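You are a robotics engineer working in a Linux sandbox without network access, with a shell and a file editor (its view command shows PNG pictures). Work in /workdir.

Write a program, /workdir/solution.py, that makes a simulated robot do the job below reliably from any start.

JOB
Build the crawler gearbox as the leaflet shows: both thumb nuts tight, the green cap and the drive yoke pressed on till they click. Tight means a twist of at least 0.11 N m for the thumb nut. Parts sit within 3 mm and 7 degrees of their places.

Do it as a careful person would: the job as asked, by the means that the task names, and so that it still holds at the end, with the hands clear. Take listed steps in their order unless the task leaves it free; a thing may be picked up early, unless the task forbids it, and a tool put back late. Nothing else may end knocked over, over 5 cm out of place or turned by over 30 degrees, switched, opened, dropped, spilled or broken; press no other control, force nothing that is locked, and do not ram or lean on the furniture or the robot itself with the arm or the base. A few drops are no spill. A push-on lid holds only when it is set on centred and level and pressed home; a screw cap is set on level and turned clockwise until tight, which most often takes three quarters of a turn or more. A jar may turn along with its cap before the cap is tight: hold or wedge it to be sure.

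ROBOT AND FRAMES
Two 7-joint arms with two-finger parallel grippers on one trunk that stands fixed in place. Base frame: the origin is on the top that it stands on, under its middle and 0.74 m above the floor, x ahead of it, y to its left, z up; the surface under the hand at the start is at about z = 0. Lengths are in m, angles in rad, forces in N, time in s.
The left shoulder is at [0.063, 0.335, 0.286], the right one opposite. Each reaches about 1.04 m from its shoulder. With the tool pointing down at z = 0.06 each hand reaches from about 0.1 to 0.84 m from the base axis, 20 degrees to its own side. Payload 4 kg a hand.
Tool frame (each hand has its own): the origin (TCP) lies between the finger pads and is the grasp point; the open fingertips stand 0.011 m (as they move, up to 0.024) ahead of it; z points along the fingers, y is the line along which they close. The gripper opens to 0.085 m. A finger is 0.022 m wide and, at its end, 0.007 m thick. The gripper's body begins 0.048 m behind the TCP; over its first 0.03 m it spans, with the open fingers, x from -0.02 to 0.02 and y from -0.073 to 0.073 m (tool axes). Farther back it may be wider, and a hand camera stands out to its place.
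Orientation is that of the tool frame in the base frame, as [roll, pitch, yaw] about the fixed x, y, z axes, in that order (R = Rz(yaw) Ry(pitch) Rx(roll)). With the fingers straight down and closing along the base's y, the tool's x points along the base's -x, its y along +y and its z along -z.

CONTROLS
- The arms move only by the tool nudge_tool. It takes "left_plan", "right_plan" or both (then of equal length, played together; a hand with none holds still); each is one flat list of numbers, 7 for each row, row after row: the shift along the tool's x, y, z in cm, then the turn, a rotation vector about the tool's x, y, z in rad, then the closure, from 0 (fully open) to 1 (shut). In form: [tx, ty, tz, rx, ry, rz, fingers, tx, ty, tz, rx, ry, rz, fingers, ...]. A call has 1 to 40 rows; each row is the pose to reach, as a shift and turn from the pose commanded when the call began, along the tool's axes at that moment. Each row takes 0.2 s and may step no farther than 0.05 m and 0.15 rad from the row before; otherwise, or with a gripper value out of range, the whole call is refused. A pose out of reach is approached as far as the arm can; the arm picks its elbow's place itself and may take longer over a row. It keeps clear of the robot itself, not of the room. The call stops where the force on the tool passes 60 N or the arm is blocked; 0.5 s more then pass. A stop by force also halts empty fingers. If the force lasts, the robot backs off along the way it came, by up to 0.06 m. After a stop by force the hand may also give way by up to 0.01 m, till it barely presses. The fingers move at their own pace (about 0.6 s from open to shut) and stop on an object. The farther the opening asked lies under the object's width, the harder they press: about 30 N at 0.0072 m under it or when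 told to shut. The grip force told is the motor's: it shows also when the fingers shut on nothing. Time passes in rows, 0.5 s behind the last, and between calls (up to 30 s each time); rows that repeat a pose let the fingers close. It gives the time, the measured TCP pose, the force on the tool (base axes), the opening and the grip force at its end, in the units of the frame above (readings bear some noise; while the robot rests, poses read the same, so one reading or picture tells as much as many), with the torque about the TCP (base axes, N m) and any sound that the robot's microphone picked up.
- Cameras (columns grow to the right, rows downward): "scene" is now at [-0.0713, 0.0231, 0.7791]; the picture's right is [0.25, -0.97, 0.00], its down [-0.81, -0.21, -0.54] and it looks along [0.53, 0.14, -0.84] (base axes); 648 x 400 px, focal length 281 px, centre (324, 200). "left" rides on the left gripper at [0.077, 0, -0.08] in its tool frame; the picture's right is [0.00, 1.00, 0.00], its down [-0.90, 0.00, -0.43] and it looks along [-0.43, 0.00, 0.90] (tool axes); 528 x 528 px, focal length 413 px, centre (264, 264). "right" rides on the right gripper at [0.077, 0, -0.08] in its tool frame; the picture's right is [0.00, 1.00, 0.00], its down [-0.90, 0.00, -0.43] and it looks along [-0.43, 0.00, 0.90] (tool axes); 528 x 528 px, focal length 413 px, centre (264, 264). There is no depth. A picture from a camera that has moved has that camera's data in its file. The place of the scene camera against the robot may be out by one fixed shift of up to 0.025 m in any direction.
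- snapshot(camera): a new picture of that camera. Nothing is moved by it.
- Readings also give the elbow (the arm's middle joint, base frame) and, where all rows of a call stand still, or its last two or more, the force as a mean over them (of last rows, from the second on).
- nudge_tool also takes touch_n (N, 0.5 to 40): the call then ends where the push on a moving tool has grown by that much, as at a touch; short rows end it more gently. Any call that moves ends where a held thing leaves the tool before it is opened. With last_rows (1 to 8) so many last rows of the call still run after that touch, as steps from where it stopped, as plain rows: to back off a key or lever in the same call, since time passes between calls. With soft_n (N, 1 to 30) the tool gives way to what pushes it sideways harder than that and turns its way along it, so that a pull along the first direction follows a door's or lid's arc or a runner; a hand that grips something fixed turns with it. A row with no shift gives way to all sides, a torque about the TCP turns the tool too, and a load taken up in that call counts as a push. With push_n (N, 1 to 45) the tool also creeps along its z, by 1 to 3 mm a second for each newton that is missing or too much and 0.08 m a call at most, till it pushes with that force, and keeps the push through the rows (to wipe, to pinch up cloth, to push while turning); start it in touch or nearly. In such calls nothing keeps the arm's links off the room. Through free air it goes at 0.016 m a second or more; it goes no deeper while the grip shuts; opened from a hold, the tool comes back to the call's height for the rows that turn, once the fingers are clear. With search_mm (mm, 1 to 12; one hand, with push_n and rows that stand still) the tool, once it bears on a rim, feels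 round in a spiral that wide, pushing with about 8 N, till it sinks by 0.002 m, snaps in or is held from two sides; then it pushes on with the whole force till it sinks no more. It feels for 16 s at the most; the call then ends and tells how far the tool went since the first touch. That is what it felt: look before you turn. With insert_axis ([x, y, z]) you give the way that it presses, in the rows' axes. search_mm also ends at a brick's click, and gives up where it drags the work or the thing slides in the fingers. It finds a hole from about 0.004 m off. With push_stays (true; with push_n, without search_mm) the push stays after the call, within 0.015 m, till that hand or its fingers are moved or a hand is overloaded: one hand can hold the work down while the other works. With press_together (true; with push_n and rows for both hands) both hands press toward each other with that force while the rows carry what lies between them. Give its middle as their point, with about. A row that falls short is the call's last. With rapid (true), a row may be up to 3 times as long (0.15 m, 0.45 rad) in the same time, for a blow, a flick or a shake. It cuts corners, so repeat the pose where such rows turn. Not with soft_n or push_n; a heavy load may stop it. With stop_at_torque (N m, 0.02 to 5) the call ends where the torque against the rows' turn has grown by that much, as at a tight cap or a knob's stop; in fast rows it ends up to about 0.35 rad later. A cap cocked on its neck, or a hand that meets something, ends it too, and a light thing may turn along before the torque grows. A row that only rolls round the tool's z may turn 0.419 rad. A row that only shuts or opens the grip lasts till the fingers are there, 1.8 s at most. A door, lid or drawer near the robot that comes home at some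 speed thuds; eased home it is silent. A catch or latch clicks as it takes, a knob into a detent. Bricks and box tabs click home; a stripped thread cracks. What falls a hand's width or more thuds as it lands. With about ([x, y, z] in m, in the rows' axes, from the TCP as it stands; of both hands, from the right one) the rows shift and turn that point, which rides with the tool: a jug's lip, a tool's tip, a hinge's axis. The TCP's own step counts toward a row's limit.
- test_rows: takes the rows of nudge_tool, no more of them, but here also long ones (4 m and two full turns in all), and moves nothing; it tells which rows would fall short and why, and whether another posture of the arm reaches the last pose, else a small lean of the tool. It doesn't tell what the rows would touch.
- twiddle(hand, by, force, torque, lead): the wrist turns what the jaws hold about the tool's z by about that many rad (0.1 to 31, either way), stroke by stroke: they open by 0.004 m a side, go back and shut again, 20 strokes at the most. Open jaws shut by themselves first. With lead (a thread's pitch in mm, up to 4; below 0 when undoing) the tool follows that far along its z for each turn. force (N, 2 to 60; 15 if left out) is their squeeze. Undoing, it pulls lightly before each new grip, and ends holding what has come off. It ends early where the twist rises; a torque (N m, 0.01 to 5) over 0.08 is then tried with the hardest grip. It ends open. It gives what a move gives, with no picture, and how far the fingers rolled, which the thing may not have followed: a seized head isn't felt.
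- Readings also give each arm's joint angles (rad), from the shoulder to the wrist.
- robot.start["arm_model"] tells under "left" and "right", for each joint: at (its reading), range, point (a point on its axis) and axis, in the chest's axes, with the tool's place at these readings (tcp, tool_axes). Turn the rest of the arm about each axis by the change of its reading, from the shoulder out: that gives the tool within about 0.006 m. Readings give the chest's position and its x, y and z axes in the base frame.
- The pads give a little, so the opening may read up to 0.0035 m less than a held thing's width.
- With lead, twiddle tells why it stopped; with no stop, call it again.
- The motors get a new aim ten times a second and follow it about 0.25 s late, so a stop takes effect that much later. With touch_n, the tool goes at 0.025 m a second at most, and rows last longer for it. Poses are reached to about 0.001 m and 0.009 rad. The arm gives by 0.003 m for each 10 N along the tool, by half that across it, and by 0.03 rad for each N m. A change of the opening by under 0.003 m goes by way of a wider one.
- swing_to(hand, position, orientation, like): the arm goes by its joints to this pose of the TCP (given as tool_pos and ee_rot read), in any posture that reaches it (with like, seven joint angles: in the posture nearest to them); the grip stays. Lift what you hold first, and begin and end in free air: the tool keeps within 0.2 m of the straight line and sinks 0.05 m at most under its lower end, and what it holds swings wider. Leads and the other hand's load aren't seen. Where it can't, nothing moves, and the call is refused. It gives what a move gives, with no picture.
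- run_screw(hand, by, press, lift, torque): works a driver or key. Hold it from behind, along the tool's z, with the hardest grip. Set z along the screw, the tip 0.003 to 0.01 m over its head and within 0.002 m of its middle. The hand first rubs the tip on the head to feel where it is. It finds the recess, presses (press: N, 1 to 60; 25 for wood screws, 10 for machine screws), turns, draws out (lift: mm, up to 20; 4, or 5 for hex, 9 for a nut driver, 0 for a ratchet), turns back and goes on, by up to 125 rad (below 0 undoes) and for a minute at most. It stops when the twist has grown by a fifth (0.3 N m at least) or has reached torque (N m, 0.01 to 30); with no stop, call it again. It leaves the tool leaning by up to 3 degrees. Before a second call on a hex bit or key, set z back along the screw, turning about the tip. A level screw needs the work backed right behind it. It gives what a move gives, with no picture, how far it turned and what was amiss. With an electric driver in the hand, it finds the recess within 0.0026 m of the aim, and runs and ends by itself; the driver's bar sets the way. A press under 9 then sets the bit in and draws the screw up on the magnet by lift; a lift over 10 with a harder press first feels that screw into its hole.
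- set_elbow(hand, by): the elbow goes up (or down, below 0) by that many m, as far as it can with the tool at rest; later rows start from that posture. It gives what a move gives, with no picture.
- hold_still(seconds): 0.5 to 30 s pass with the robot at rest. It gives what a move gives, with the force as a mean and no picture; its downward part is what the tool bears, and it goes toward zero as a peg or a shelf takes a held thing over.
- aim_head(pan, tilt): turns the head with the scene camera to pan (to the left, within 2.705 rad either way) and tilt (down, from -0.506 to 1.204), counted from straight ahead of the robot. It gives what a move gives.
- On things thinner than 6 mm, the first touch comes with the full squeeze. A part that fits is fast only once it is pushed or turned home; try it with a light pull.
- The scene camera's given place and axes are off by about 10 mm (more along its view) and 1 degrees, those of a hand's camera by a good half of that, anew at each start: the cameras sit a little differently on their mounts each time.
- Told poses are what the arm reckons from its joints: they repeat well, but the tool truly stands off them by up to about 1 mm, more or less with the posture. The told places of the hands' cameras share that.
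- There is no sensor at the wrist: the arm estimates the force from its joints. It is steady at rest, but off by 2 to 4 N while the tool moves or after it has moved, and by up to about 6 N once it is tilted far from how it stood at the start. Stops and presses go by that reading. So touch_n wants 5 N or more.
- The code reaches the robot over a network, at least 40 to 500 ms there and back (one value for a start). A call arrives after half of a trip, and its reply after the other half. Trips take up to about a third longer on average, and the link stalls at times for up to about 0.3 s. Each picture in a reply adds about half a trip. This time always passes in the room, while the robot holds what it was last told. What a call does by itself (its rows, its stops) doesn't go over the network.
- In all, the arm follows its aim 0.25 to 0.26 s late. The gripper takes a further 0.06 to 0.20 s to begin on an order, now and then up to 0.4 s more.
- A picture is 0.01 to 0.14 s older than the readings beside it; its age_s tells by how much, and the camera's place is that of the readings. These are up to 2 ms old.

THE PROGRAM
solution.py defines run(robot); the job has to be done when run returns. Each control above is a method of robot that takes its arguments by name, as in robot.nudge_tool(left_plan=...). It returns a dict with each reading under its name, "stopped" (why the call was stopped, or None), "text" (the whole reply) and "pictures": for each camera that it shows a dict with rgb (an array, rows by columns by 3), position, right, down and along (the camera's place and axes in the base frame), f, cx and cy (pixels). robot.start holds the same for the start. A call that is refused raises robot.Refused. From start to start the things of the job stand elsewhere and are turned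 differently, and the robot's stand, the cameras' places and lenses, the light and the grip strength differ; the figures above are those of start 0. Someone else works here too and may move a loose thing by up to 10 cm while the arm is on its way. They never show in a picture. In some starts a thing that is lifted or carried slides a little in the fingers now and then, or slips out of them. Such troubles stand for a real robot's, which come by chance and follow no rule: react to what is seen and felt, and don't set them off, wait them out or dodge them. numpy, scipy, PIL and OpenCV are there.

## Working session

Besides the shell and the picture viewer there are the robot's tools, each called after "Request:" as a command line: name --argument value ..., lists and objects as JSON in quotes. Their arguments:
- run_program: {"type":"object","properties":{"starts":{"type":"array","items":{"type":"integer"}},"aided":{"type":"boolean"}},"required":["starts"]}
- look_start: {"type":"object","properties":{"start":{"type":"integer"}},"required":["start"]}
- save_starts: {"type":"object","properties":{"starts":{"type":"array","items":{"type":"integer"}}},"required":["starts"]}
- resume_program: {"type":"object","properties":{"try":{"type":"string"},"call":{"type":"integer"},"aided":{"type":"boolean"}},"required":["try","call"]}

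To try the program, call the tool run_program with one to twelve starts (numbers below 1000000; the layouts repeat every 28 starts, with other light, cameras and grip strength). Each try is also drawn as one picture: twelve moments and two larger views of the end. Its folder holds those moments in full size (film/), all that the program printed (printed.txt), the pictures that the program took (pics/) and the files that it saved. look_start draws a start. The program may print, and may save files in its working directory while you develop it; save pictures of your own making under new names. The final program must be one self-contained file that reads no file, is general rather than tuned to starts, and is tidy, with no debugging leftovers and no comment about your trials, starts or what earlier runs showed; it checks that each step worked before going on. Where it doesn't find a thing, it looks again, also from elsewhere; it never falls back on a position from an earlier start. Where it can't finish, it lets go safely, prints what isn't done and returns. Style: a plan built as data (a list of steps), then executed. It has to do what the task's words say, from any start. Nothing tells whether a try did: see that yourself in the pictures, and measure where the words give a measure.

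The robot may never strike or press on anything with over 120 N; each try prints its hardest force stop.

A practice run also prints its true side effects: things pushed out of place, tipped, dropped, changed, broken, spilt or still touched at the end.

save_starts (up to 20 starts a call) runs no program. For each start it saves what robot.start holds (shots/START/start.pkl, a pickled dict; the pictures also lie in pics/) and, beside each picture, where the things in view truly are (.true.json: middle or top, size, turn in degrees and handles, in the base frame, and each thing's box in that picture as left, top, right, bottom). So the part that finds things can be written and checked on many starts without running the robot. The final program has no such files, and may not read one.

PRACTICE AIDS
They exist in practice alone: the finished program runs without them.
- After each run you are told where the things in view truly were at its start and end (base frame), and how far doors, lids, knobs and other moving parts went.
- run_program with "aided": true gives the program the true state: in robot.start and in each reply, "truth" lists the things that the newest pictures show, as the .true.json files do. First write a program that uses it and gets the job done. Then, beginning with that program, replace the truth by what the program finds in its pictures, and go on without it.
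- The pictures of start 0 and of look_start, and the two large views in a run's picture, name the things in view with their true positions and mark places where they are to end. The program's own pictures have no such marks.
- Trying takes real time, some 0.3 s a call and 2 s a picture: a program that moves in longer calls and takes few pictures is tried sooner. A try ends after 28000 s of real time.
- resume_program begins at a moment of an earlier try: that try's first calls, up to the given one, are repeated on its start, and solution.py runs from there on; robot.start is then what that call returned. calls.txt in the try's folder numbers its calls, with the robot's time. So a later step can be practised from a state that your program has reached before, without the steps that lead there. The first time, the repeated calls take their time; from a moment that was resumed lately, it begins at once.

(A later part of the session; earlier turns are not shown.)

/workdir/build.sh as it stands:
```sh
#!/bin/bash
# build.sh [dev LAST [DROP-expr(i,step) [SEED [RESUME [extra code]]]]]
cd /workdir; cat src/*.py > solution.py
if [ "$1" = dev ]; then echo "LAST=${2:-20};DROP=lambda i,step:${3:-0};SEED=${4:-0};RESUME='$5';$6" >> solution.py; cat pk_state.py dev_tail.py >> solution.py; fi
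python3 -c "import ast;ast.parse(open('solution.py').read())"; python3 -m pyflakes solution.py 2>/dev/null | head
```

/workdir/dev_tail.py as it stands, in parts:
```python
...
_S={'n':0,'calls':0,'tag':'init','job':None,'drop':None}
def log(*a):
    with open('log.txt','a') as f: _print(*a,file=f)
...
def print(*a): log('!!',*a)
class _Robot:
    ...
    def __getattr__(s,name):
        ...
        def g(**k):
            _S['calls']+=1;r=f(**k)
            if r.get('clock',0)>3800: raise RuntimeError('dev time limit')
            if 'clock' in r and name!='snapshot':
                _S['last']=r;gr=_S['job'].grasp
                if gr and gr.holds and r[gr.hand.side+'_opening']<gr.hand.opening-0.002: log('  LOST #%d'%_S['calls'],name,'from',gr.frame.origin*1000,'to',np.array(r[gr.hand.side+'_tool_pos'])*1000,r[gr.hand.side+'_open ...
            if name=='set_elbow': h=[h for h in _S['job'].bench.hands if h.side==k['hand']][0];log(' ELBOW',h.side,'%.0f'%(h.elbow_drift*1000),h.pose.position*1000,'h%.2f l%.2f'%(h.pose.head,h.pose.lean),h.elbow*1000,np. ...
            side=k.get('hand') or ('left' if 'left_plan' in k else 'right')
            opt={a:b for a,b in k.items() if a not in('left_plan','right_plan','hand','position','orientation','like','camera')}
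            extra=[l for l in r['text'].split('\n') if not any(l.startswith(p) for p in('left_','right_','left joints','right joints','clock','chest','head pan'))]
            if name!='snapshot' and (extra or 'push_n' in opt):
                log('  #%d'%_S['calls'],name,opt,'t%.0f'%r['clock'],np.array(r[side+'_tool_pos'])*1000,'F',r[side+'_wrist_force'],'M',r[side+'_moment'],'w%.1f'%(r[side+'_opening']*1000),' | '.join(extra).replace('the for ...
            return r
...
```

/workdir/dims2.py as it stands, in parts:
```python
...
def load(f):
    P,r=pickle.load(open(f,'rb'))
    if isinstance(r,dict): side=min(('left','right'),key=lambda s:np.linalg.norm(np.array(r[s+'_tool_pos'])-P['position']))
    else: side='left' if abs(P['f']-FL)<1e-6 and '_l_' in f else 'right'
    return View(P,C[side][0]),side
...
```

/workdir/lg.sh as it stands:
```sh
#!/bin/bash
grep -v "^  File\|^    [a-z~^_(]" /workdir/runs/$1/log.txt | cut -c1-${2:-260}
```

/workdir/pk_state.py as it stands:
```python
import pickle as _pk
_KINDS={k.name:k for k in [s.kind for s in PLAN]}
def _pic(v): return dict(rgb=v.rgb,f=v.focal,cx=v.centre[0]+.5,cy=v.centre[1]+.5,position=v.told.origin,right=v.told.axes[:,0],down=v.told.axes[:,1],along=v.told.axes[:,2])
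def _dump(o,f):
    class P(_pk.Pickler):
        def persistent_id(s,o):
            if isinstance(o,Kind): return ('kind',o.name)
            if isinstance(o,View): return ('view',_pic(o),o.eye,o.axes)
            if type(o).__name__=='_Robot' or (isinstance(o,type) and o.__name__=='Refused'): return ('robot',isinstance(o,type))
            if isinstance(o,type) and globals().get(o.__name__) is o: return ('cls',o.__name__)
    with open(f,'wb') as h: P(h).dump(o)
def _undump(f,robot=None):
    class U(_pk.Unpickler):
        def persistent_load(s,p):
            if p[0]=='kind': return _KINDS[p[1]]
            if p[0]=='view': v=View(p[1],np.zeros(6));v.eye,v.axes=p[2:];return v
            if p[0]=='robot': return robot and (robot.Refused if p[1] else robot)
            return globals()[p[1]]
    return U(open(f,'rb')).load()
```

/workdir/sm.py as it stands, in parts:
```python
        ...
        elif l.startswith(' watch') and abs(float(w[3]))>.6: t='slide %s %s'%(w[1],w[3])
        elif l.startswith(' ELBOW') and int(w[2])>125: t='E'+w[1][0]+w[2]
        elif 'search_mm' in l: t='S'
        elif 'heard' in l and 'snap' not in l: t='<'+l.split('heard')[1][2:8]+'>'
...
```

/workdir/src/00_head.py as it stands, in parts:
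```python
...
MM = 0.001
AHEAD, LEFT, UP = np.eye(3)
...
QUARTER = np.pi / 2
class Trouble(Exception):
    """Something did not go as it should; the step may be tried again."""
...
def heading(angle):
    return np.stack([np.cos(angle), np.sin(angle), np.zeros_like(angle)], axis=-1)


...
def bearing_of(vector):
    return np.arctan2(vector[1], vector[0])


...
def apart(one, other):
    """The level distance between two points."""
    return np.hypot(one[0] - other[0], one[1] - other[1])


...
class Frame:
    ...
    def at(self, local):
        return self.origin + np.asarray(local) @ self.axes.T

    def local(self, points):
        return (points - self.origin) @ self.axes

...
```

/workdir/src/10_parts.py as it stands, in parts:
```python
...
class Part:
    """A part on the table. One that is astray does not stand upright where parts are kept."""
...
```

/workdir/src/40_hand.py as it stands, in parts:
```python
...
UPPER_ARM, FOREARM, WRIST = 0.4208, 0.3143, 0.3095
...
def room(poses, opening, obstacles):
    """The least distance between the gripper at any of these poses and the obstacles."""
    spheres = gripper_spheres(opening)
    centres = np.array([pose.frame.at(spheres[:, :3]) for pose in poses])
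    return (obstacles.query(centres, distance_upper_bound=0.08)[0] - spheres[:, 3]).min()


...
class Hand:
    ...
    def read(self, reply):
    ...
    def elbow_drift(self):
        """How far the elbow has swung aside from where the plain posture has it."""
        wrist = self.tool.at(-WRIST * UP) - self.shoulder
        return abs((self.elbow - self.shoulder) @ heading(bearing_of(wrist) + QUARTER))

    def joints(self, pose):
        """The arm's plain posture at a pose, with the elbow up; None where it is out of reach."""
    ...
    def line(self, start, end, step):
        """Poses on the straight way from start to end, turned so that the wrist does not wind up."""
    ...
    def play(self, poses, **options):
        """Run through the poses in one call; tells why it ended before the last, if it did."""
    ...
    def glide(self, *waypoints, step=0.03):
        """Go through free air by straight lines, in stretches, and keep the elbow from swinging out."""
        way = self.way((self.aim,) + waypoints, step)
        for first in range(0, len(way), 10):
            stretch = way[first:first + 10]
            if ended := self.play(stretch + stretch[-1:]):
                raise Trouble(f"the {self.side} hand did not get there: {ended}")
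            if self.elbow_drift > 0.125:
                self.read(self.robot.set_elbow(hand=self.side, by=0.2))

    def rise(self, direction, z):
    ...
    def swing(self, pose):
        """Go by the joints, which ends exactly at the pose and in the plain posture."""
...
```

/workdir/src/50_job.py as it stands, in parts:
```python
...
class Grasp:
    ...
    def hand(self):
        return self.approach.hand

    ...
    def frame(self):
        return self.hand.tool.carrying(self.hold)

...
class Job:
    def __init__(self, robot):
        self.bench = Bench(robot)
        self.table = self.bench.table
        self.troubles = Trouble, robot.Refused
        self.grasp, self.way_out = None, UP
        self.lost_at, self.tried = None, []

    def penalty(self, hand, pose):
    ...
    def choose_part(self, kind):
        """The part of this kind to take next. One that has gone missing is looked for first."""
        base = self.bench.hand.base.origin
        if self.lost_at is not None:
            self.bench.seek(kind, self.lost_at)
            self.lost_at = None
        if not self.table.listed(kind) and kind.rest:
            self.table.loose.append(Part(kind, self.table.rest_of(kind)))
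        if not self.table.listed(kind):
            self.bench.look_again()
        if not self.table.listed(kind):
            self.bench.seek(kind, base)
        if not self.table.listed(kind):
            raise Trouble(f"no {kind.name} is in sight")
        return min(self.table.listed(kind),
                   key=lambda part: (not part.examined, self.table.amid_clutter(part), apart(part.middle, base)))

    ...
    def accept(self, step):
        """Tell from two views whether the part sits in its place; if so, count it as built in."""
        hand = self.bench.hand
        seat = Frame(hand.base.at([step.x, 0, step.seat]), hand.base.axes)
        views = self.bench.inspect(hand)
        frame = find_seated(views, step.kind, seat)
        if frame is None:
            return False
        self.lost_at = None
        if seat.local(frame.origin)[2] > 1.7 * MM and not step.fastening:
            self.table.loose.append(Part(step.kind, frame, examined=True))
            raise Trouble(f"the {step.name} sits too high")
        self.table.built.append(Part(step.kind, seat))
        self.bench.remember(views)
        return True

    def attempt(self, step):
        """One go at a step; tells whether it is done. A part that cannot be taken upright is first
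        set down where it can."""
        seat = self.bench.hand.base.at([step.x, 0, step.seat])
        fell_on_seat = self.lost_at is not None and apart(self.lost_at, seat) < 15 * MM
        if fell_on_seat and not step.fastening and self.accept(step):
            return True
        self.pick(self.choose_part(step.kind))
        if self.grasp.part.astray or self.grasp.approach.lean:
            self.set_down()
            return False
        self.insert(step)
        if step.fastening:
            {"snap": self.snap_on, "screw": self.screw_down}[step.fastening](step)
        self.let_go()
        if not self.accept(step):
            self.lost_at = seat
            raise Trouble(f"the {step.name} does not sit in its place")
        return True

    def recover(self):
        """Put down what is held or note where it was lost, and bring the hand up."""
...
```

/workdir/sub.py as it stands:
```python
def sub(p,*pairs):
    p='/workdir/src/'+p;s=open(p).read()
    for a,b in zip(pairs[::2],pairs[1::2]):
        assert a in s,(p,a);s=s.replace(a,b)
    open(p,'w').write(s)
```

```bash
cd /workdir; ./lg.sh 024_start34 300 | grep -n "#81[0-9] \|ELBOW" | head -40; ./lg.sh 024_start34 300 | grep -B14 -A8 "#814 " ; ./lg.sh 023_start13 330 | grep -B5 -A2 "leant"; cat runs/024_start34/printed.txt | tail -20
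```

```text
1: ELBOW left 91 [226.  -41.3 120.1] h0.72 l0.00 [ 60.  113.9 647. ] [ 82.1 125.8 652.9]
3: ELBOW left 88 [226.6 -40.9  84.6] h1.23 l-0.00 [ 72.9  92.  633. ] [ 96.2 105.3 639. ]
6: ELBOW left 93 [226.  -41.5 119.4] h-1.06 l-0.00 [228.1 188.  645. ] [157.  162.  659.1]
8: ELBOW right 92 [227.9 -42.8  84.7] h-1.34 l-0.01 [  74.  -128.   655.1] [  93.  -141.   660.7]
11: ELBOW right 87 [246.7 -45.7 139.8] h2.97 l0.00 [ 211.  -264.1  673.1] [ 189.  -254.1  679.1]
21: ELBOW right 85 [246.7 -46.3 139.8] h2.97 l0.00 [ 209. -263.  674.] [ 191.1 -253.9  679. ]
31: ELBOW right 89 [247.1 -45.5 140.3] h2.97 l-0.00 [ 213.  -264.9  672. ] [ 188.1 -253.   678.8]
41: ELBOW right 88 [247.4 -45.8 139.9] h2.97 l-0.00 [ 211.9 -264.8  672.9] [ 191. -254.  679.]
51: ELBOW right 88 [247.4 -46.  139.9] h2.97 l0.00 [ 212.1 -264.9  672.9] [ 190.  -254.1  678.9]
61: ELBOW right 87 [247.4 -46.1 140. ] h2.97 l0.00 [ 210.9 -264.   673. ] [ 187.9 -253.   679.1]
71: ELBOW right 87 [247.5 -46.  140.2] h2.97 l0.00 [ 210.8 -265.1  673. ] [ 189.1 -254.2  679.1]
81: ELBOW right 83 [247.1 -45.9 140.4] h2.97 l0.01 [ 206.8 -261.9  674. ] [ 189.1 -252.   678.8]
91: ELBOW right 86 [246.9 -46.  139.9] h2.98 l-0.00 [ 210.  -264.   672.8] [ 189.9 -253.9  679.2]
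100: ELBOW left 81 [212.3 -38.1 139.5] h-0.55 l0.00 [ 56. 136. 659.] [ 76.9 146.8 665.1]
115: ELBOW left 81 [212.  -37.6 139.7] h-0.55 l0.00 [ 56.1 135.9 659. ] [ 75.9 147.2 664. ]
125: ELBOW right 88 [247.  -46.2 140. ] h2.97 l-0.00 [ 211.8 -265.   673.2] [ 191.  -254.1  679. ]
135: ELBOW right 89 [247.1 -46.  139.8] h2.97 l-0.00 [ 213.  -265.8  673.2] [ 189.9 -253.9  679. ]
144: ELBOW right 89 [247.  -45.7 139.4] h2.97 l0.00 [ 213.1 -265.1  673. ] [ 189.  -253.   679.2]
148: ELBOW right 88 [246.8 -45.6 140. ] h2.97 l0.00 [ 211.7 -265.3  673. ] [ 189.2 -253.1  679.1]
153: ELBOW left 81 [244.4  97.2 127. ] h-0.68 l-0.00 [199.  290.  680.9] [177.1 276.1 686.9]
154:  #813 set_elbow {'by': 0.2} t1297 [244.4  97.  126.9] F [-0.7, -0.9, 0.6] M [0.25, -0.05, -0.1] w33.7 left hand out of reach, approached as far as the arm can: row 1
155:  #814 nudge_tool {} t1300 [346.8 270.7 128.6] F [-0.1, -0.9, -0.4] M [0.18, -0.03, -0.11] w33.7 the left upper arm leant on something, up to 32 N | stops so far: 1 | stopped in row 9: the arm was blocked (upper arm on something outside)
157:  #815 nudge_tool {} t1301 [346.7 271.  128.4] F [-0.1, -1.2, -0.5] M [0.17, -0.13, -0.12] w33.7 the left upper arm leant on something, up to 13 N | stops so far: 1
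159:  #816 nudge_tool {} t1302 [346.7 271.  128.4] F [0.0, -1.2, -0.4] M [0.19, -0.12, -0.12] w33.7 the left upper arm leant on something, up to 7 N | stops so far: 1
160:  #817 nudge_tool {} t1304 [320.1 268.1 126.6] F [0.4, -0.9, 0.3] M [0.38, 0.12, -0.05] w33.7 the left upper arm leant on something, up to 7 N | stops so far: 1
161: ELBOW left 96 [320.1 268.1 126.6] h-1.04 l-0.00 [179.1 403.7 683.1] [172.  384.  688.1]
162:  #818 set_elbow {'by': 0.2} t1306 [320.2 268.1 126.6] F [0.4, -0.8, 0.1] M [0.25, -0.03, 0.01] w33.7 left hand out of reach, approached as far as the arm can: row 1 | stops so far: 1
163:  #819 swing_to {} t1308 [321.  268.3 127.3] F [-1.2, -0.1, 0.0] M [0.26, -0.06, -0.07] w33.7 stops so far: 1
195: ELBOW left 80 [211.8 -38.1 139.7] h-0.55 l0.00 [ 56.2 136.  659. ] [ 78.  148.1 665. ]
262: ELBOW left 80 [211.5 -38.4 140. ] h-0.55 l-0.00 [ 54.9 136.8 659.9] [ 75.  147.  664.9]
323: ELBOW left 81 [211.7 -38.6 139.6] h-0.56 l-0.00 [ 54.8 136.  659.2] [ 77.1 148.1 665.1]
331: ELBOW left 86 [207.7 -40.  139.8] h-2.54 l0.12 [198.  177.1 653.1] [170.9 172.  659. ]
347: ELBOW left 80 [239.1 -27.7 123.1] h-1.57 l-0.00 [218.9 196.9 652. ] [198.1 189.2 657. ]
391: ELBOW left 95 [164.4   5.3 120.3] h-0.46 l0.15 [219. 202. 654.] [150.1 178.  668. ]
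460: ELBOW left 96 [206.8 -38.5 140.3] h-0.17 l0.00 [ 39.1 130.  654.9] [ 54.  138.  660.2]
467: ELBOW left 86 [207.4 -40.8 140. ] h-2.54 l0.12 [197.9 176.1 652. ] [171.  170.9 659. ]
525: ELBOW left 96 [163.5   4.5 119.6] h-0.46 l0.15 [219.9 201.  653.1] [149. 178. 668.]
593: ELBOW left 82 [212.2 -38.4 140.1] h-0.55 l0.00 [ 55.  135.9 658.8] [ 77.  147.  664.1]
601: ELBOW left 86 [207.7 -40.4 140. ] h-2.54 l0.12 [198.1 175.7 652. ] [170.1 171.2 658.9]
728: ELBOW left 81 [211.7 -37.9 139.6] h-0.55 l0.00 [ 55.1 136.1 659. ] [ 75.9 147.  664. ]
 watch v103 slide 0.00 w21.6
  DROP bearing [227.3  -5.   87.9]
!! first upper bearing: the right hand did not get there: test
 ELBOW right 89 [247.  -45.7 139.4] h2.97 l0.00 [ 213.1 -265.1  673. ] [ 189.  -253.   679.2]
  #701 set_elbow {'by': 0.2} t1091 [247.  -45.7 139.6] F [1.8, -1.0, 2.1] M [-0.1, 0.35, 0.35] w85.1 right hand out of reach, approached as far as the arm can: row 1
 check v105 dz 0.6 share 0.23 False col 0.00
 seek bearing [227.3  -5.   91.4] v105
 ELBOW right 88 [246.8 -45.6 140. ] h2.97 l0.00 [ 211.7 -265.3  673. ] [ 189.2 -253.1  679.1]
  #715 set_elbow {'by': 0.2} t1116 [247.  -46.  139.7] F [1.8, -0.4, 0.6] M [0.06, 0.21, 0.06] w85.1 right hand out of reach, approached as far as the arm can: row 1
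 examined v109 [56.6 10.8 12. ] None
 examined v112 [227.3  -5.   12. ] None
 approach bearing [348.8 220.9   0. ] left head -1.57 lean 0.00 turn 0.00 slack 12 call 810
 ELBOW left 81 [244.4  97.2 127. ] h-0.68 l-0.00 [199.  290.  680.9] [177.1 276.1 686.9]
  #813 set_elbow {'by': 0.2} t1297 [244.4  97.  126.9] F [-0.7, -0.9, 0.6] M [0.25, -0.05, -0.1] w33.7 left hand out of reach, approached as far as the arm can: row 1
  #814 nudge_tool {} t1300 [346.8 270.7 128.6] F [-0.1, -0.9, -0.4] M [0.18, -0.03, -0.11] w33.7 the left upper arm leant on something, up to 32 N | stops so far: 1 | stopped in row 9: the arm was blocked (upper arm on something outside)
!! first upper bearing: the left hand did not get there: stopped in row 9 (left hand): the arm was blocked (upper arm on something outside); the commanded pose is now the measured one
  #815 nudge_tool {} t1301 [346.7 271.  128.4] F [-0.1, -1.2, -0.5] M [0.17, -0.13, -0.12] w33.7 the left upper arm leant on something, up to 13 N | stops so far: 1
 approach bearing [348.8 220.9   0. ] left head -1.05 lean 0.00 turn 0.00 slack 12 call 815
  #816 nudge_tool {} t1302 [346.7 271.  128.4] F [0.0, -1.2, -0.4] M [0.19, -0.12, -0.12] w33.7 the left upper arm leant on something, up to 7 N | stops so far: 1
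  #817 nudge_tool {} t1304 [320.1 268.1 126.6] F [0.4, -0.9, 0.3] M [0.38, 0.12, -0.05] w33.7 the left upper arm leant on something, up to 7 N | stops so far: 1
 ELBOW left 96 [320.1 268.1 126.6] h-1.04 l-0.00 [179.1 403.7 683.1] [172.  384.  688.1]
  #818 set_elbow {'by': 0.2} t1306 [320.2 268.1 126.6] F [0.4, -0.8, 0.1] M [0.25, -0.03, 0.01] w33.7 left hand out of reach, approached as far as the arm can: row 1 | stops so far: 1
  #819 swing_to {} t1308 [321.  268.3 127.3] F [-1.2, -0.1, 0.0] M [0.26, -0.06, -0.07] w33.7 stops so far: 1
!! long shaft: the right hand did not get there: the held thing left the tool (test)
 check v50 dz 0.5 share 0.17 False col 0.02
 seek long shaft [227.5  -4.6 121. ] v50
 examined v55 [158.  -12.2  12. ] [151.6 -16.2   4. ] tilt 1.57 yaw -1.91 astray 1
 approach long shaft [162.5  15.    4. ] left head -1.91 lean 0.45 turn -1.57 slack 12 call 272
  #287 nudge_tool {} t506 [ 384.3 -109.7  153.3] F [3.3, 0.3, -0.2] M [-0.03, 0.36, -0.4] w8.0 the left upper arm leant on something, up to 34 N | stops so far: 1 | stopped in row 16: the arm was blocked
!! long shaft: the left hand did not get there: stopped in row 16 (left hand): the arm was blocked; the commanded pose is now the measured one
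  #288 nudge_tool {} t508 [ 384.3 -109.7  153.2] F [3.3, 0.7, -0.7] M [-0.06, 0.39, -0.43] w8.0 stops so far: 1
--
  #1036 nudge_tool {} t2002 [ 499.5 -329.7  599.6] F [0.3, 0.3, -0.2] M [-0.1, 0.03, 0.25] w84.8 stops so far: 1
 examined v207 [ 568.2 -166.8   12. ] None
  #1037 nudge_tool {} t2003 [499.9 330.6 599.7] F [-1.0, 2.5, 0.5] M [-0.26, -0.08, -0.28] w85.2 stops so far: 1
  #1038 swing_to {} t2008 [329.6 170.2 399.4] F [-0.3, 2.5, 2.7] M [-0.37, 0.16, -0.04] w85.2 stops so far: 1
  #1039 nudge_tool {} t2010 [329.9 170.3 122.3] F [-0.1, 2.2, 1.8] M [-0.3, -0.22, -0.02] w85.2 stops so far: 1
  #1040 nudge_tool {} t2013 [494.7 382.7 124.1] F [0.1, 3.4, 3.6] M [-0.41, -0.08, 0.05] w85.2 the left upper arm leant on something, up to 35 N | stops so far: 2 | stopped in row 12: the arm was blocked (upper arm on something outside)
!! long shaft: the left hand did not get there: stopped in row 12 (left hand): the arm was blocked (upper arm on something outside); the commanded pose is now the measured one
  #1041 nudge_tool {} t2014 [495.  383.2 124.2] F [0.1, 3.6, 2.7] M [-0.53, -0.07, 0.01] w85.2 the left upper arm leant on something, up to 14 N | stops so far: 2
  #1042 nudge_tool {} t2017 [329.8 170.9 123.9] F [1.2, 2.7, 2.2] M [-0.42, 0.15, 0.07] w85.2 the left upper arm leant on something, up to 10 N | stops so far: 2
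  #1043 swing_to {} t2019 [329.7 170.  124. ] F [2.2, 2.8, 1.7] M [-0.35, 0.46, 0.0] w85.2 stops so far: 2
  #1044 nudge_tool {} t2022 [329.6 170.3 400.2] F [-1.6, 4.5, 2.8] M [-0.55, -0.33, 0.0] w85.2 stops so far: 2
--
  #1284 nudge_tool {} t2499 [ 499.9 -329.9  599.7] F [1.1, -0.8, -0.7] M [0.1, -0.02, 0.16] w84.8 stops so far: 2
 examined v257 [ 567.9 -166.2   12. ] None
  #1285 nudge_tool {} t2500 [500.1 330.  600.1] F [0.3, 3.8, 3.5] M [-0.55, 0.26, -0.41] w85.2 stops so far: 2
  #1286 swing_to {} t2504 [330.  169.7 399.9] F [-0.7, 3.0, 2.1] M [-0.22, -0.15, 0.01] w85.2 stops so far: 2
  #1287 nudge_tool {} t2506 [329.8 170.4 122.7] F [0.0, 2.3, 2.2] M [-0.35, 0.07, 0.05] w85.2 stops so far: 2
  #1288 nudge_tool {} t2510 [501.9 389.4 126.8] F [1.9, 2.9, 0.7] M [-0.25, 0.35, -0.31] w85.2 the left upper arm leant on something, up to 52 N | hardest press of base, trunk or arm so far: 46 N | stops so far: 3 | stopped in row 12: the arm was blocked (upper arm on something outside)
!! long shaft: the left hand did not get there: stopped in row 12 (left hand): the arm was blocked (upper arm on something outside); the commanded pose is now the measured one
  #1289 nudge_tool {} t2511 [501.9 389.1 126.8] F [1.7, 3.1, 0.7] M [-0.26, 0.35, -0.28] w85.2 hardest press of base, trunk or arm so far: 46 N | stops so far: 3
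--
  #1703 nudge_tool {} t3331 [ 500.6 -329.8  599.3] F [0.5, -1.0, -0.7] M [0.12, 0.03, 0.09] w84.8 hardest press of base, trunk or arm so far: 46 N | stops so far: 3
 examined v342 [ 567.9 -169.7   12. ] None
  #1704 nudge_tool {} t3332 [500.2 330.4 600.2] F [-0.3, 3.7, 1.3] M [-0.4, -0.01, -0.43] w85.2 hardest press of base, trunk or arm so far: 46 N | stops so far: 3
  #1705 swing_to {} t3336 [330.  169.9 399.9] F [1.3, 4.5, 2.3] M [-0.53, 0.22, 0.08] w85.2 hardest press of base, trunk or arm so far: 46 N | stops so far: 3
  #1706 nudge_tool {} t3338 [329.9 169.5 122.4] F [0.7, 4.7, 2.3] M [-0.58, 0.11, -0.07] w85.2 hardest press of base, trunk or arm so far: 46 N | stops so far: 3
  #1707 nudge_tool {} t3342 [500.9 383.6 124.5] F [0.2, 4.5, 2.1] M [-0.48, 0.07, 0.02] w85.2 the left upper arm leant on something, up to 40 N | hardest press of base, trunk or arm so far: 46 N | stops so far: 4 | stopped in row 12: the arm was blocked (upper arm on something outside)
!! long shaft: the left hand did not get there: stopped in row 12 (left hand): the arm was blocked (upper arm on something outside); the commanded pose is now the measured one
  #1708 nudge_tool {} t3343 [500.9 383.5 124.5] F [0.2, 4.6, 2.1] M [-0.5, 0.07, -0.01] w85.2 hardest press of base, trunk or arm so far: 46 N | stops so far: 4
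t')
                              ^^^^^^^^^^^^^^^^^^^^^^^^^^^^^^^^^^^^
RuntimeError: dev time limit
```

View /workdir/runs/024_start34/film.png

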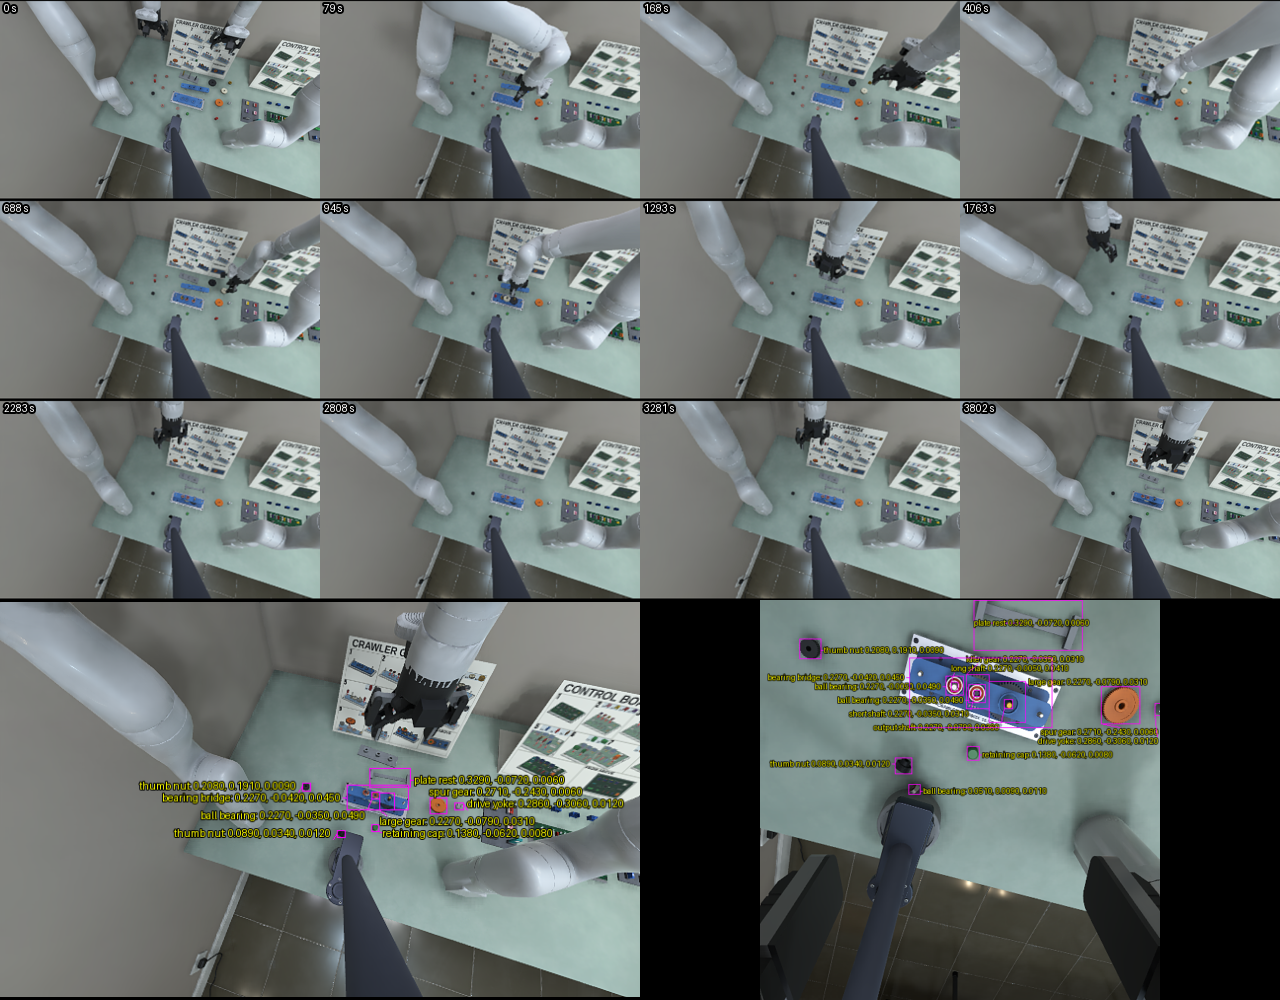

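```bash
cd /workdir; cat vhead.py | head -30; cat > t27.py <<'E'
import pickle,numpy as np,cv2
tiles=[]
for s in range(0,14):
    try: st=pickle.load(open(f'shots/{s}/start.pkl','rb'))
    except Exception as e: print(s,e);continue
    p=st['pictures']['scene'];R=np.stack([p['right'],p['down'],p['along']],1);e=np.array(p['position'])
    x,y=np.meshgrid(np.arange(0.8,-0.2,-0.005),np.arange(0.8,0.1,-0.005),indexing='ij')
    P=np.stack([x,y,0*x],-1);L=(P-e)@R;uv=(L[...,:2]/L[...,2:]*p['f']+[p['cx'],p['cy']]).astype(np.float32)
    im=cv2.remap(p['rgb'],uv,None,cv2.INTER_LINEAR).copy()
    for yy in (0.4,0.5,0.6): cv2.line(im,(int((0.8-yy)/0.005),0),(int((0.8-yy)/0.005),200),(255,0,0),1)
    cv2.putText(im,str(s),(2,14),0,0.5,(255,255,0));tiles.append(im)
im=np.vstack([np.hstack(tiles[:7]),np.hstack(tiles[7:14])])
cv2.imwrite('/tmp/m.png',cv2.resize(im,None,fx=1.4,fy=1.4)[...,::-1])
E
python3 t27.py
```

```text
import glob,pickle,json,sys
for _f in sorted(glob.glob('/workdir/src/[0-8]*.py')): exec(compile(open(_f).read(),_f,'exec'))
from dataclasses import replace
np.set_printoptions(precision=2,suppress=True,linewidth=160)
def draw(V,edges,F,half=None,size=380,dots=True):
    c=V.project(F.at(np.mean([[e.x,e.y,e.z] for e in edges],0)*MM));half=half or int(max(e.radius+abs(e.x) for e in edges)*MM*1.5*413/np.linalg.norm(V.eye-F.origin)+18);k=size/(2*half)
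    M=np.array([[k,0,size/2-k*c[0]],[0,k,size/2-k*c[1]]]);im=cv2.warpAffine(V.rgb,M,(size,size),flags=cv2.INTER_CUBIC)
    im=np.clip(255*(im/255.)**0.75,0,255).astype(np.uint8)
    for e in edges if dots else ():
        p=trace(e,F.local(V.eye))[0];p=p[:,p.shape[1]//2]
        for u in V.project(F.at(p)): cv2.circle(im,tuple(np.rint((u-c)*k+size/2).astype(int).tolist()),1 if size>250 else 0,(0,255,255),-1)
    return np.ascontiguousarray(im[::-1,::-1])
def sheet(ims,cols,f='/tmp/m.png'):
    ims=list(ims);ims+=[ims[0]*0]*(-len(ims)%cols);cv2.imwrite(f,np.vstack([np.hstack(ims[i:i+cols]) for i in range(0,len(ims),cols)])[...,::-1])
def label(im,t): cv2.putText(im,t,(3,13),0,0.42,(255,255,0),1,cv2.LINE_AA);return im
KINDS={s.kind.name:s.kind for s in PLAN}
def loadv(run,n,mount=None):
    d=pickle.load(open(glob.glob(f'/workdir/runs/{run}/v{n:03d}_*')[0],'rb'));V=View(d['pic'],d['mount'] if mount is None else mount)
    V.tool=Frame(*d['tool']);V.mount=d['mount'];V.base=d['base'] and Frame(*d['base']);V.side=d['side'];V.opening=d['opening'];V.held=d['held'] and (KINDS[d['held'][0]],Frame(*d['held'][1:]));return V

exec(open("/workdir/pk_state.py").read())
undump=_undump
```

View /tmp/m.png

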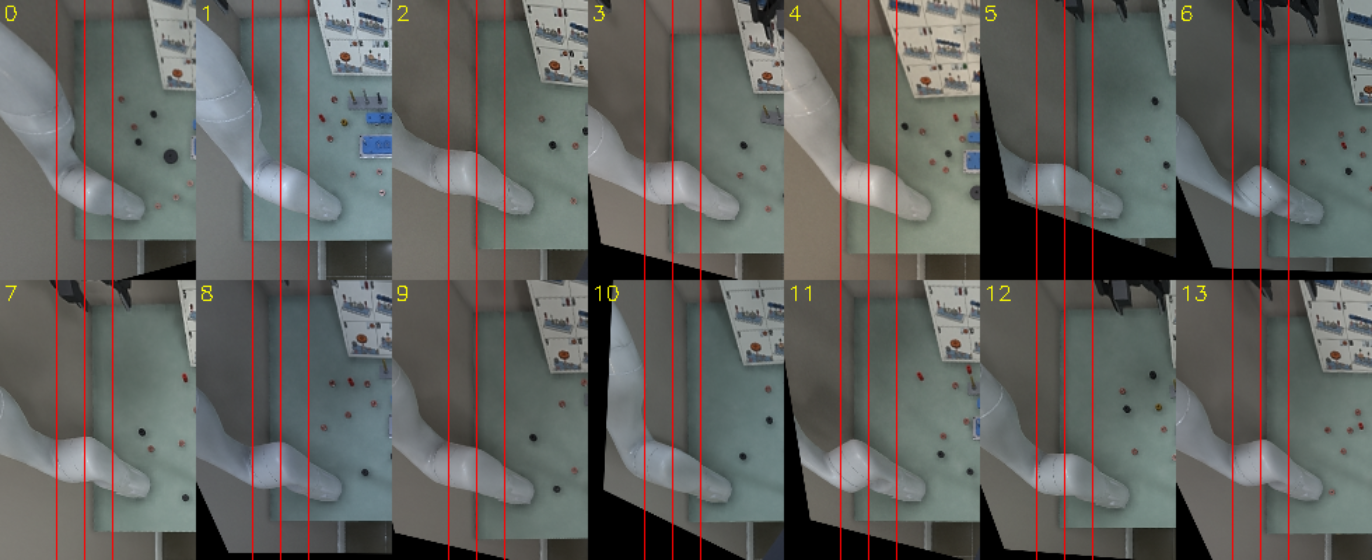

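```bash
cd /workdir; python3 - <<'E'
from sub import sub
sub('40_hand.py',
'''        """How far the elbow has swung aside from where the plain posture has it."""
        wrist = self.tool.at(-WRIST * UP) - self.shoulder
        return abs((self.elbow - self.shoulder) @ heading(bearing_of(wrist) + QUARTER))
''','''        """How far the elbow has swung outward from where the plain posture has it."""
        wrist = self.tool.at(-WRIST * UP) - self.shoulder
        return self.sign * (self.elbow - self.shoulder) @ heading(bearing_of(wrist) + QUARTER)

    @property
    def elbow_room(self):
        """How far the elbow stands within the shoulder's line, beyond which there may be a wall."""
        return self.sign * (self.shoulder - self.elbow)[1]
''',
'''        """Go through free air by straight lines, in stretches, and keep the elbow from swinging out."""
        way = self.way((self.aim,) + waypoints, step)
        for first in range(0, len(way), 10):
            stretch = way[first:first + 10]
            if ended := self.play(stretch + stretch[-1:]):
                raise Trouble(f"the {self.side} hand did not get there: {ended}")
            if self.elbow_drift > 0.125:
                self.read(self.robot.set_elbow(hand=self.side, by=0.2))
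''','''        """Go through free air by straight lines, in stretches that are short where the elbow has little room."""
        way = self.way((self.aim,) + waypoints, step)
        while way:
            if abs(self.elbow_drift) > 0.125 or self.elbow_drift > max(0.02, self.elbow_room):
                self.tuck_elbow()
            count = int(np.clip(2 + self.elbow_room / 0.02, 2, 10))
            stretch, way = way[:count], way[count:]
            if ended := self.play(stretch + stretch[-1:]):
                raise Trouble(f"the {self.side} hand did not get there: {ended}")

    def tuck_elbow(self):
        posture = self.joints(self.aim)
        if posture and posture[5] > 0.3 and np.abs(np.subtract(posture, self.angles)).max() < 0.9:
            self.swing(self.aim)
        else:
            self.read(self.robot.set_elbow(hand=self.side, by=0.2))
''')
sub('50_job.py',
'''        self.lost_at, self.tried = None, []
''','''        self.lost_at, self.tried, self.troubles_met = None, [], 0
''',
'''        """One go at a step; tells whether it is done. A part that cannot be taken upright is first
        set down where it can."""
        seat = self.bench.hand.base.at([step.x, 0, step.seat])
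        fell_on_seat = self.lost_at is not None and apart(self.lost_at, seat) < 15 * MM
        if fell_on_seat and not step.fastening and self.accept(step):
            return True
''','''        """One go at a step; tells whether it is done. After trouble the part may have fallen into its
        place. A part that cannot be taken upright is first set down where it can."""
        if self.troubles_met and not step.fastening and self.accept(step):
            return True
''',
'''            self.lost_at = seat
''','''            self.lost_at = self.bench.hand.base.at([step.x, 0, step.seat])
''')
E
grep -n "troubled" src/50_job.py; W=1500 python3 sm.py 024_start39 024_start30 024_start31 024_start32
```

```text
399:        self.tried, troubled = [], False
402:                if troubled:
404:                troubled = False
409:                troubled = True
== 024_start39 
  5: S; 
  9: DROP spacer [276 88 88]; !left hand did not get there: test; chk v86 1.6/0.13/0.41; seek v86; ex v91[290 119 12]-; ex v94 [290 64 108] t0.80 y-0.79 a1; A L h-0.79 l0.00 t-0.80 s12 #607; !fingers did not close on spacer; seek v94; ex v99[290 117 12]-; ex v102 [290 65 107] t0.80 y-0.77 a1; A R h-0.77 l0.00 t-0.80 s12 #666; !fingers did not close on spacer; seek v102; ex v107[287 119 12]-; ex v110 [291 63 110] t0.80 y-0.81 a1; A R h2.33 l-0.30 t0.80 s12 #744; !fingers did not close on spacer; seek v110; ex v115[290 119 12]-; ex v118 [291 63 110] t0.80 y-0.81 a1; A L h-0.81 l0.00 t-0.80 s12 #818; !fingers did not close on spacer; seek v118; ex v123[290 119 12]-; ex v126 [290 64 108] t0.80 y-0.80 a1; A R h-0.80 l0.00 t-0.80 s12 #877; !fingers did not close on spacer; seek v126; ex v131[290 118 12]-; ex v134 [291 62 112] t0.80 y-0.79 a1; A R h2.36 l-0.30 t0.80 s12 #955; !fingers did not close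 on spacer; seek v134; ex v139[290 119 12]-; ex v142 [291 63 110] t0.80 y-0.79 a1; A L h-0.79 l0.00 t-0.80 s12 #1029; !fingers did not close on spacer; seek v142; ex v147[290 118 12]-; ex v150 [290 64 110] t0.74 y-0.74 a1; A R h-0.74 l0.00 t-0.74 s12 #1088; !fingers did not close on spacer; seek v150; ex v155[290 120 12]-; ex v158[247 114 12]-; ex v161[290 64 12]-; ex v168[268 65 12]-; ex v171[272 97 12]-; ex v178[263 131 12]-; S; S; S; !first spacer does not go on; put [335 164 30] h-1.58 l0.00; S; S; S; !first spacer does not go on; put [335 165 30] h-2.10 l0.00; S; S; S; !firs
== 024_start30 
  -: !base's screws are not seen well enough; !base's screws are not seen well enough; !base's screws are not seen well enough; !base's screws are not seen well enough; !base's screws are not seen well enough; !base's screws are not seen well enough; !base's screws are not seen well enough; !base's screws are not seen well enough; !base's screws are not seen well enough; !base's screws are not seen well enough; !base's screws are not seen well enough; !base's screws are not seen well enough;
== 024_start31 
  11: DROP bridge [290 -35 96]; !left hand did not get there: test; seek v95; ex v100 [306 -17 8] t0.00 y1.88 a1; A L h-1.26 l-0.30 t0.00 s12 #650; put [315 -51 38] h-1.60 l-0.30; S; S; S; slide v110 1.00; !bridge does not go on; put [315 -50 35] h1.55 l0.00; slide v114 -0.75; S; S; S; !bridge does not go on; put [315 -50 33] h1.54 l0.00; S; slide v126 0.75; S; slide v128 1.25; S; !bridge does not go on; put [315 -49 36] h-1.60 l0.00; S; S; S; !bridge does not go on; put [315 -49 34] h-1.60 l0.00; S; S; S; !bridge does not go on; put [315 -49 34] h1.55 l0.00; slide v154 -0.75; S; slide v156 1.75; S; S; !bridge does not go on; put [315 -49 36] h1.55 l0.00; S; S; S; !bridge does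 not go on; put [315 -50 35] h-1.60 l0.00; S; S; S; !bridge does not go on; put [315 -49 34] h-1.59 l0.00; slide v184 -0.75; S; S; S; !bridge does not go on; put [315 -50 34] h1.55 l0.00; slide v194 -0.75; S; S; S; !bridge does not go on; FAILED bridge; put [315 -49 34] h1.55 l0.00;
== 024_start32 
  -: survey 21 {'drive yoke': [[242, -134], [73, 300]]}; 
  6: A R h0.26 l0.25 t0.00 s12 #387; put [137 -30 27] h0.26 l0.25; 
  9: !spacer is not where it was; DROP spacer [227 140 69]; !right hand did not get there: test; 
  12: A L h-1.31 l0.25 t0.00 s12 #655; put [154 -88 27] h-1.31 l0.25; 
  13: S; 
  14: DROP bearing [228 20 88]; !left hand did not get there: test; chk v120 -0.2/0.16/0.00; seek v120; ex v125[220 32 12]-; ex v128[249 30 12]-; ex v131[228 20 12]-; seek v147; ex v152[221 32 12]-; ex v155[250 32 12]-; ex v158[228 57 12]-; !no bearing is in sight; seek v174; ex v179[221 31 12]-; ex v182[247 33 12]-; ex v185[226 57 12]-; !no bearing is in sight; seek v201; ex v206[221 34 12]-; ex v209[249 30 12]-; ex v212[226 57 12]-; !no bearing is in sight; seek v228; ex v233[220 31 12]-; ex v236[249 31 12]-; ex v239[226 57 12]-; !no bearing is in sight; seek v255; ex v260[220 33 12]-; ex v263[249 31 12]-; ex v266[226 57 12]-; !no bearing is in sight; seek v282; ex v287[221 34 12]-; ex v290[250 32 12]-; ex v293[226 57 12]-; !no bearing is in sight; seek v309; ex v314[220 31 12]-; ex v317[249 31 12]-; ex v320[226 57 12]-; !no bearing is in sight; seek v336; ex v341[219 31 12]-;  if r.get('clock',0)>3800: raise RuntimeError('dev time limit'); RuntimeError: dev time limit;
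```

```bash
cd /workdir; python3 - <<'E'
from sub import sub
sub('50_job.py',
'self.lost_at, self.tried, self.troubles_met = None, [], 0','self.lost_at, self.tried, self.had_trouble = None, [], False',
'if self.troubles_met and not','if self.had_trouble and not',
'''        """Tell from two views whether the part sits in its place; if so, count it as built in."""
''','''        """Tell from two views whether the part sits in its place; if so, count it as built in.
        One that sits too high is listed, to be taken again."""
''',
'''        self.lost_at = None
        if seat.local(frame.origin)[2] > 1.7 * MM and not step.fastening:
            self.table.loose.append(Part(step.kind, frame, examined=True))
            raise Trouble(f"the {step.name} sits too high")
''','''        self.lost_at = None
        self.table.loose = [part for part in self.table.loose if apart(part.middle, seat.origin) > 14 * MM]
        if seat.local(frame.origin)[2] > 1.7 * MM and not step.fastening:
            self.table.loose.append(Part(step.kind, frame, examined=True))
            return False
''',
'''        if not self.accept(step):
            self.lost_at = self.bench.hand.base.at([step.x, 0, step.seat])
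            raise''','''        self.lost_at = self.bench.hand.base.at([step.x, 0, step.seat])
        if not self.accept(step):
            raise''',
'''        self.tried, troubled = [], False
''','''        self.tried, self.had_trouble, untidy = [], False, False
''',
'''                if troubled:
                    self.recover()
                troubled = False
''','''                if untidy:
                    self.recover()
                untidy = False
''',
'''                troubled = True
''','''                self.had_trouble = untidy = True
''')
s=open('dev_tail.py').read()
s=s.replace(">3800:",">4400:")
s=s.replace("""            side=k.get('hand') or""","""            if 'left_elbow' in r and r['left_elbow'][1]>0.368: log(' ELBOW left %d'%(r['left_elbow'][1]*1000),'#%d'%_S['calls'],name,np.array(r['left_tool_pos'])*1000,r['left_joint angles'])
            side=k.get('hand') or""")
s=s.replace("""if not any(l.startswith(p) for p in('left_','right_','left joints','right joints','clock','chest','head pan'))]""","""if not any(l.startswith(p) for p in('left_','right_','left joints','right joints','clock','chest','head pan','stops so far'))]""")
open('dev_tail.py','w').write(s)
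s=open('sm.py').read()
s=s.replace("elif l.startswith(' ELBOW') and int(w[2])>125:","elif l.startswith(' ELBOW') and abs(int(w[2]))>125:")
s=s.replace("        elif 'search_mm' in l","        elif 'leant' in l: t='LEANT'+w[0]\n        elif 'search_mm' in l")
open('sm.py','w').write(s)
E
./build.sh dev 20 '0.12' 5
```

```text
(no output)
```

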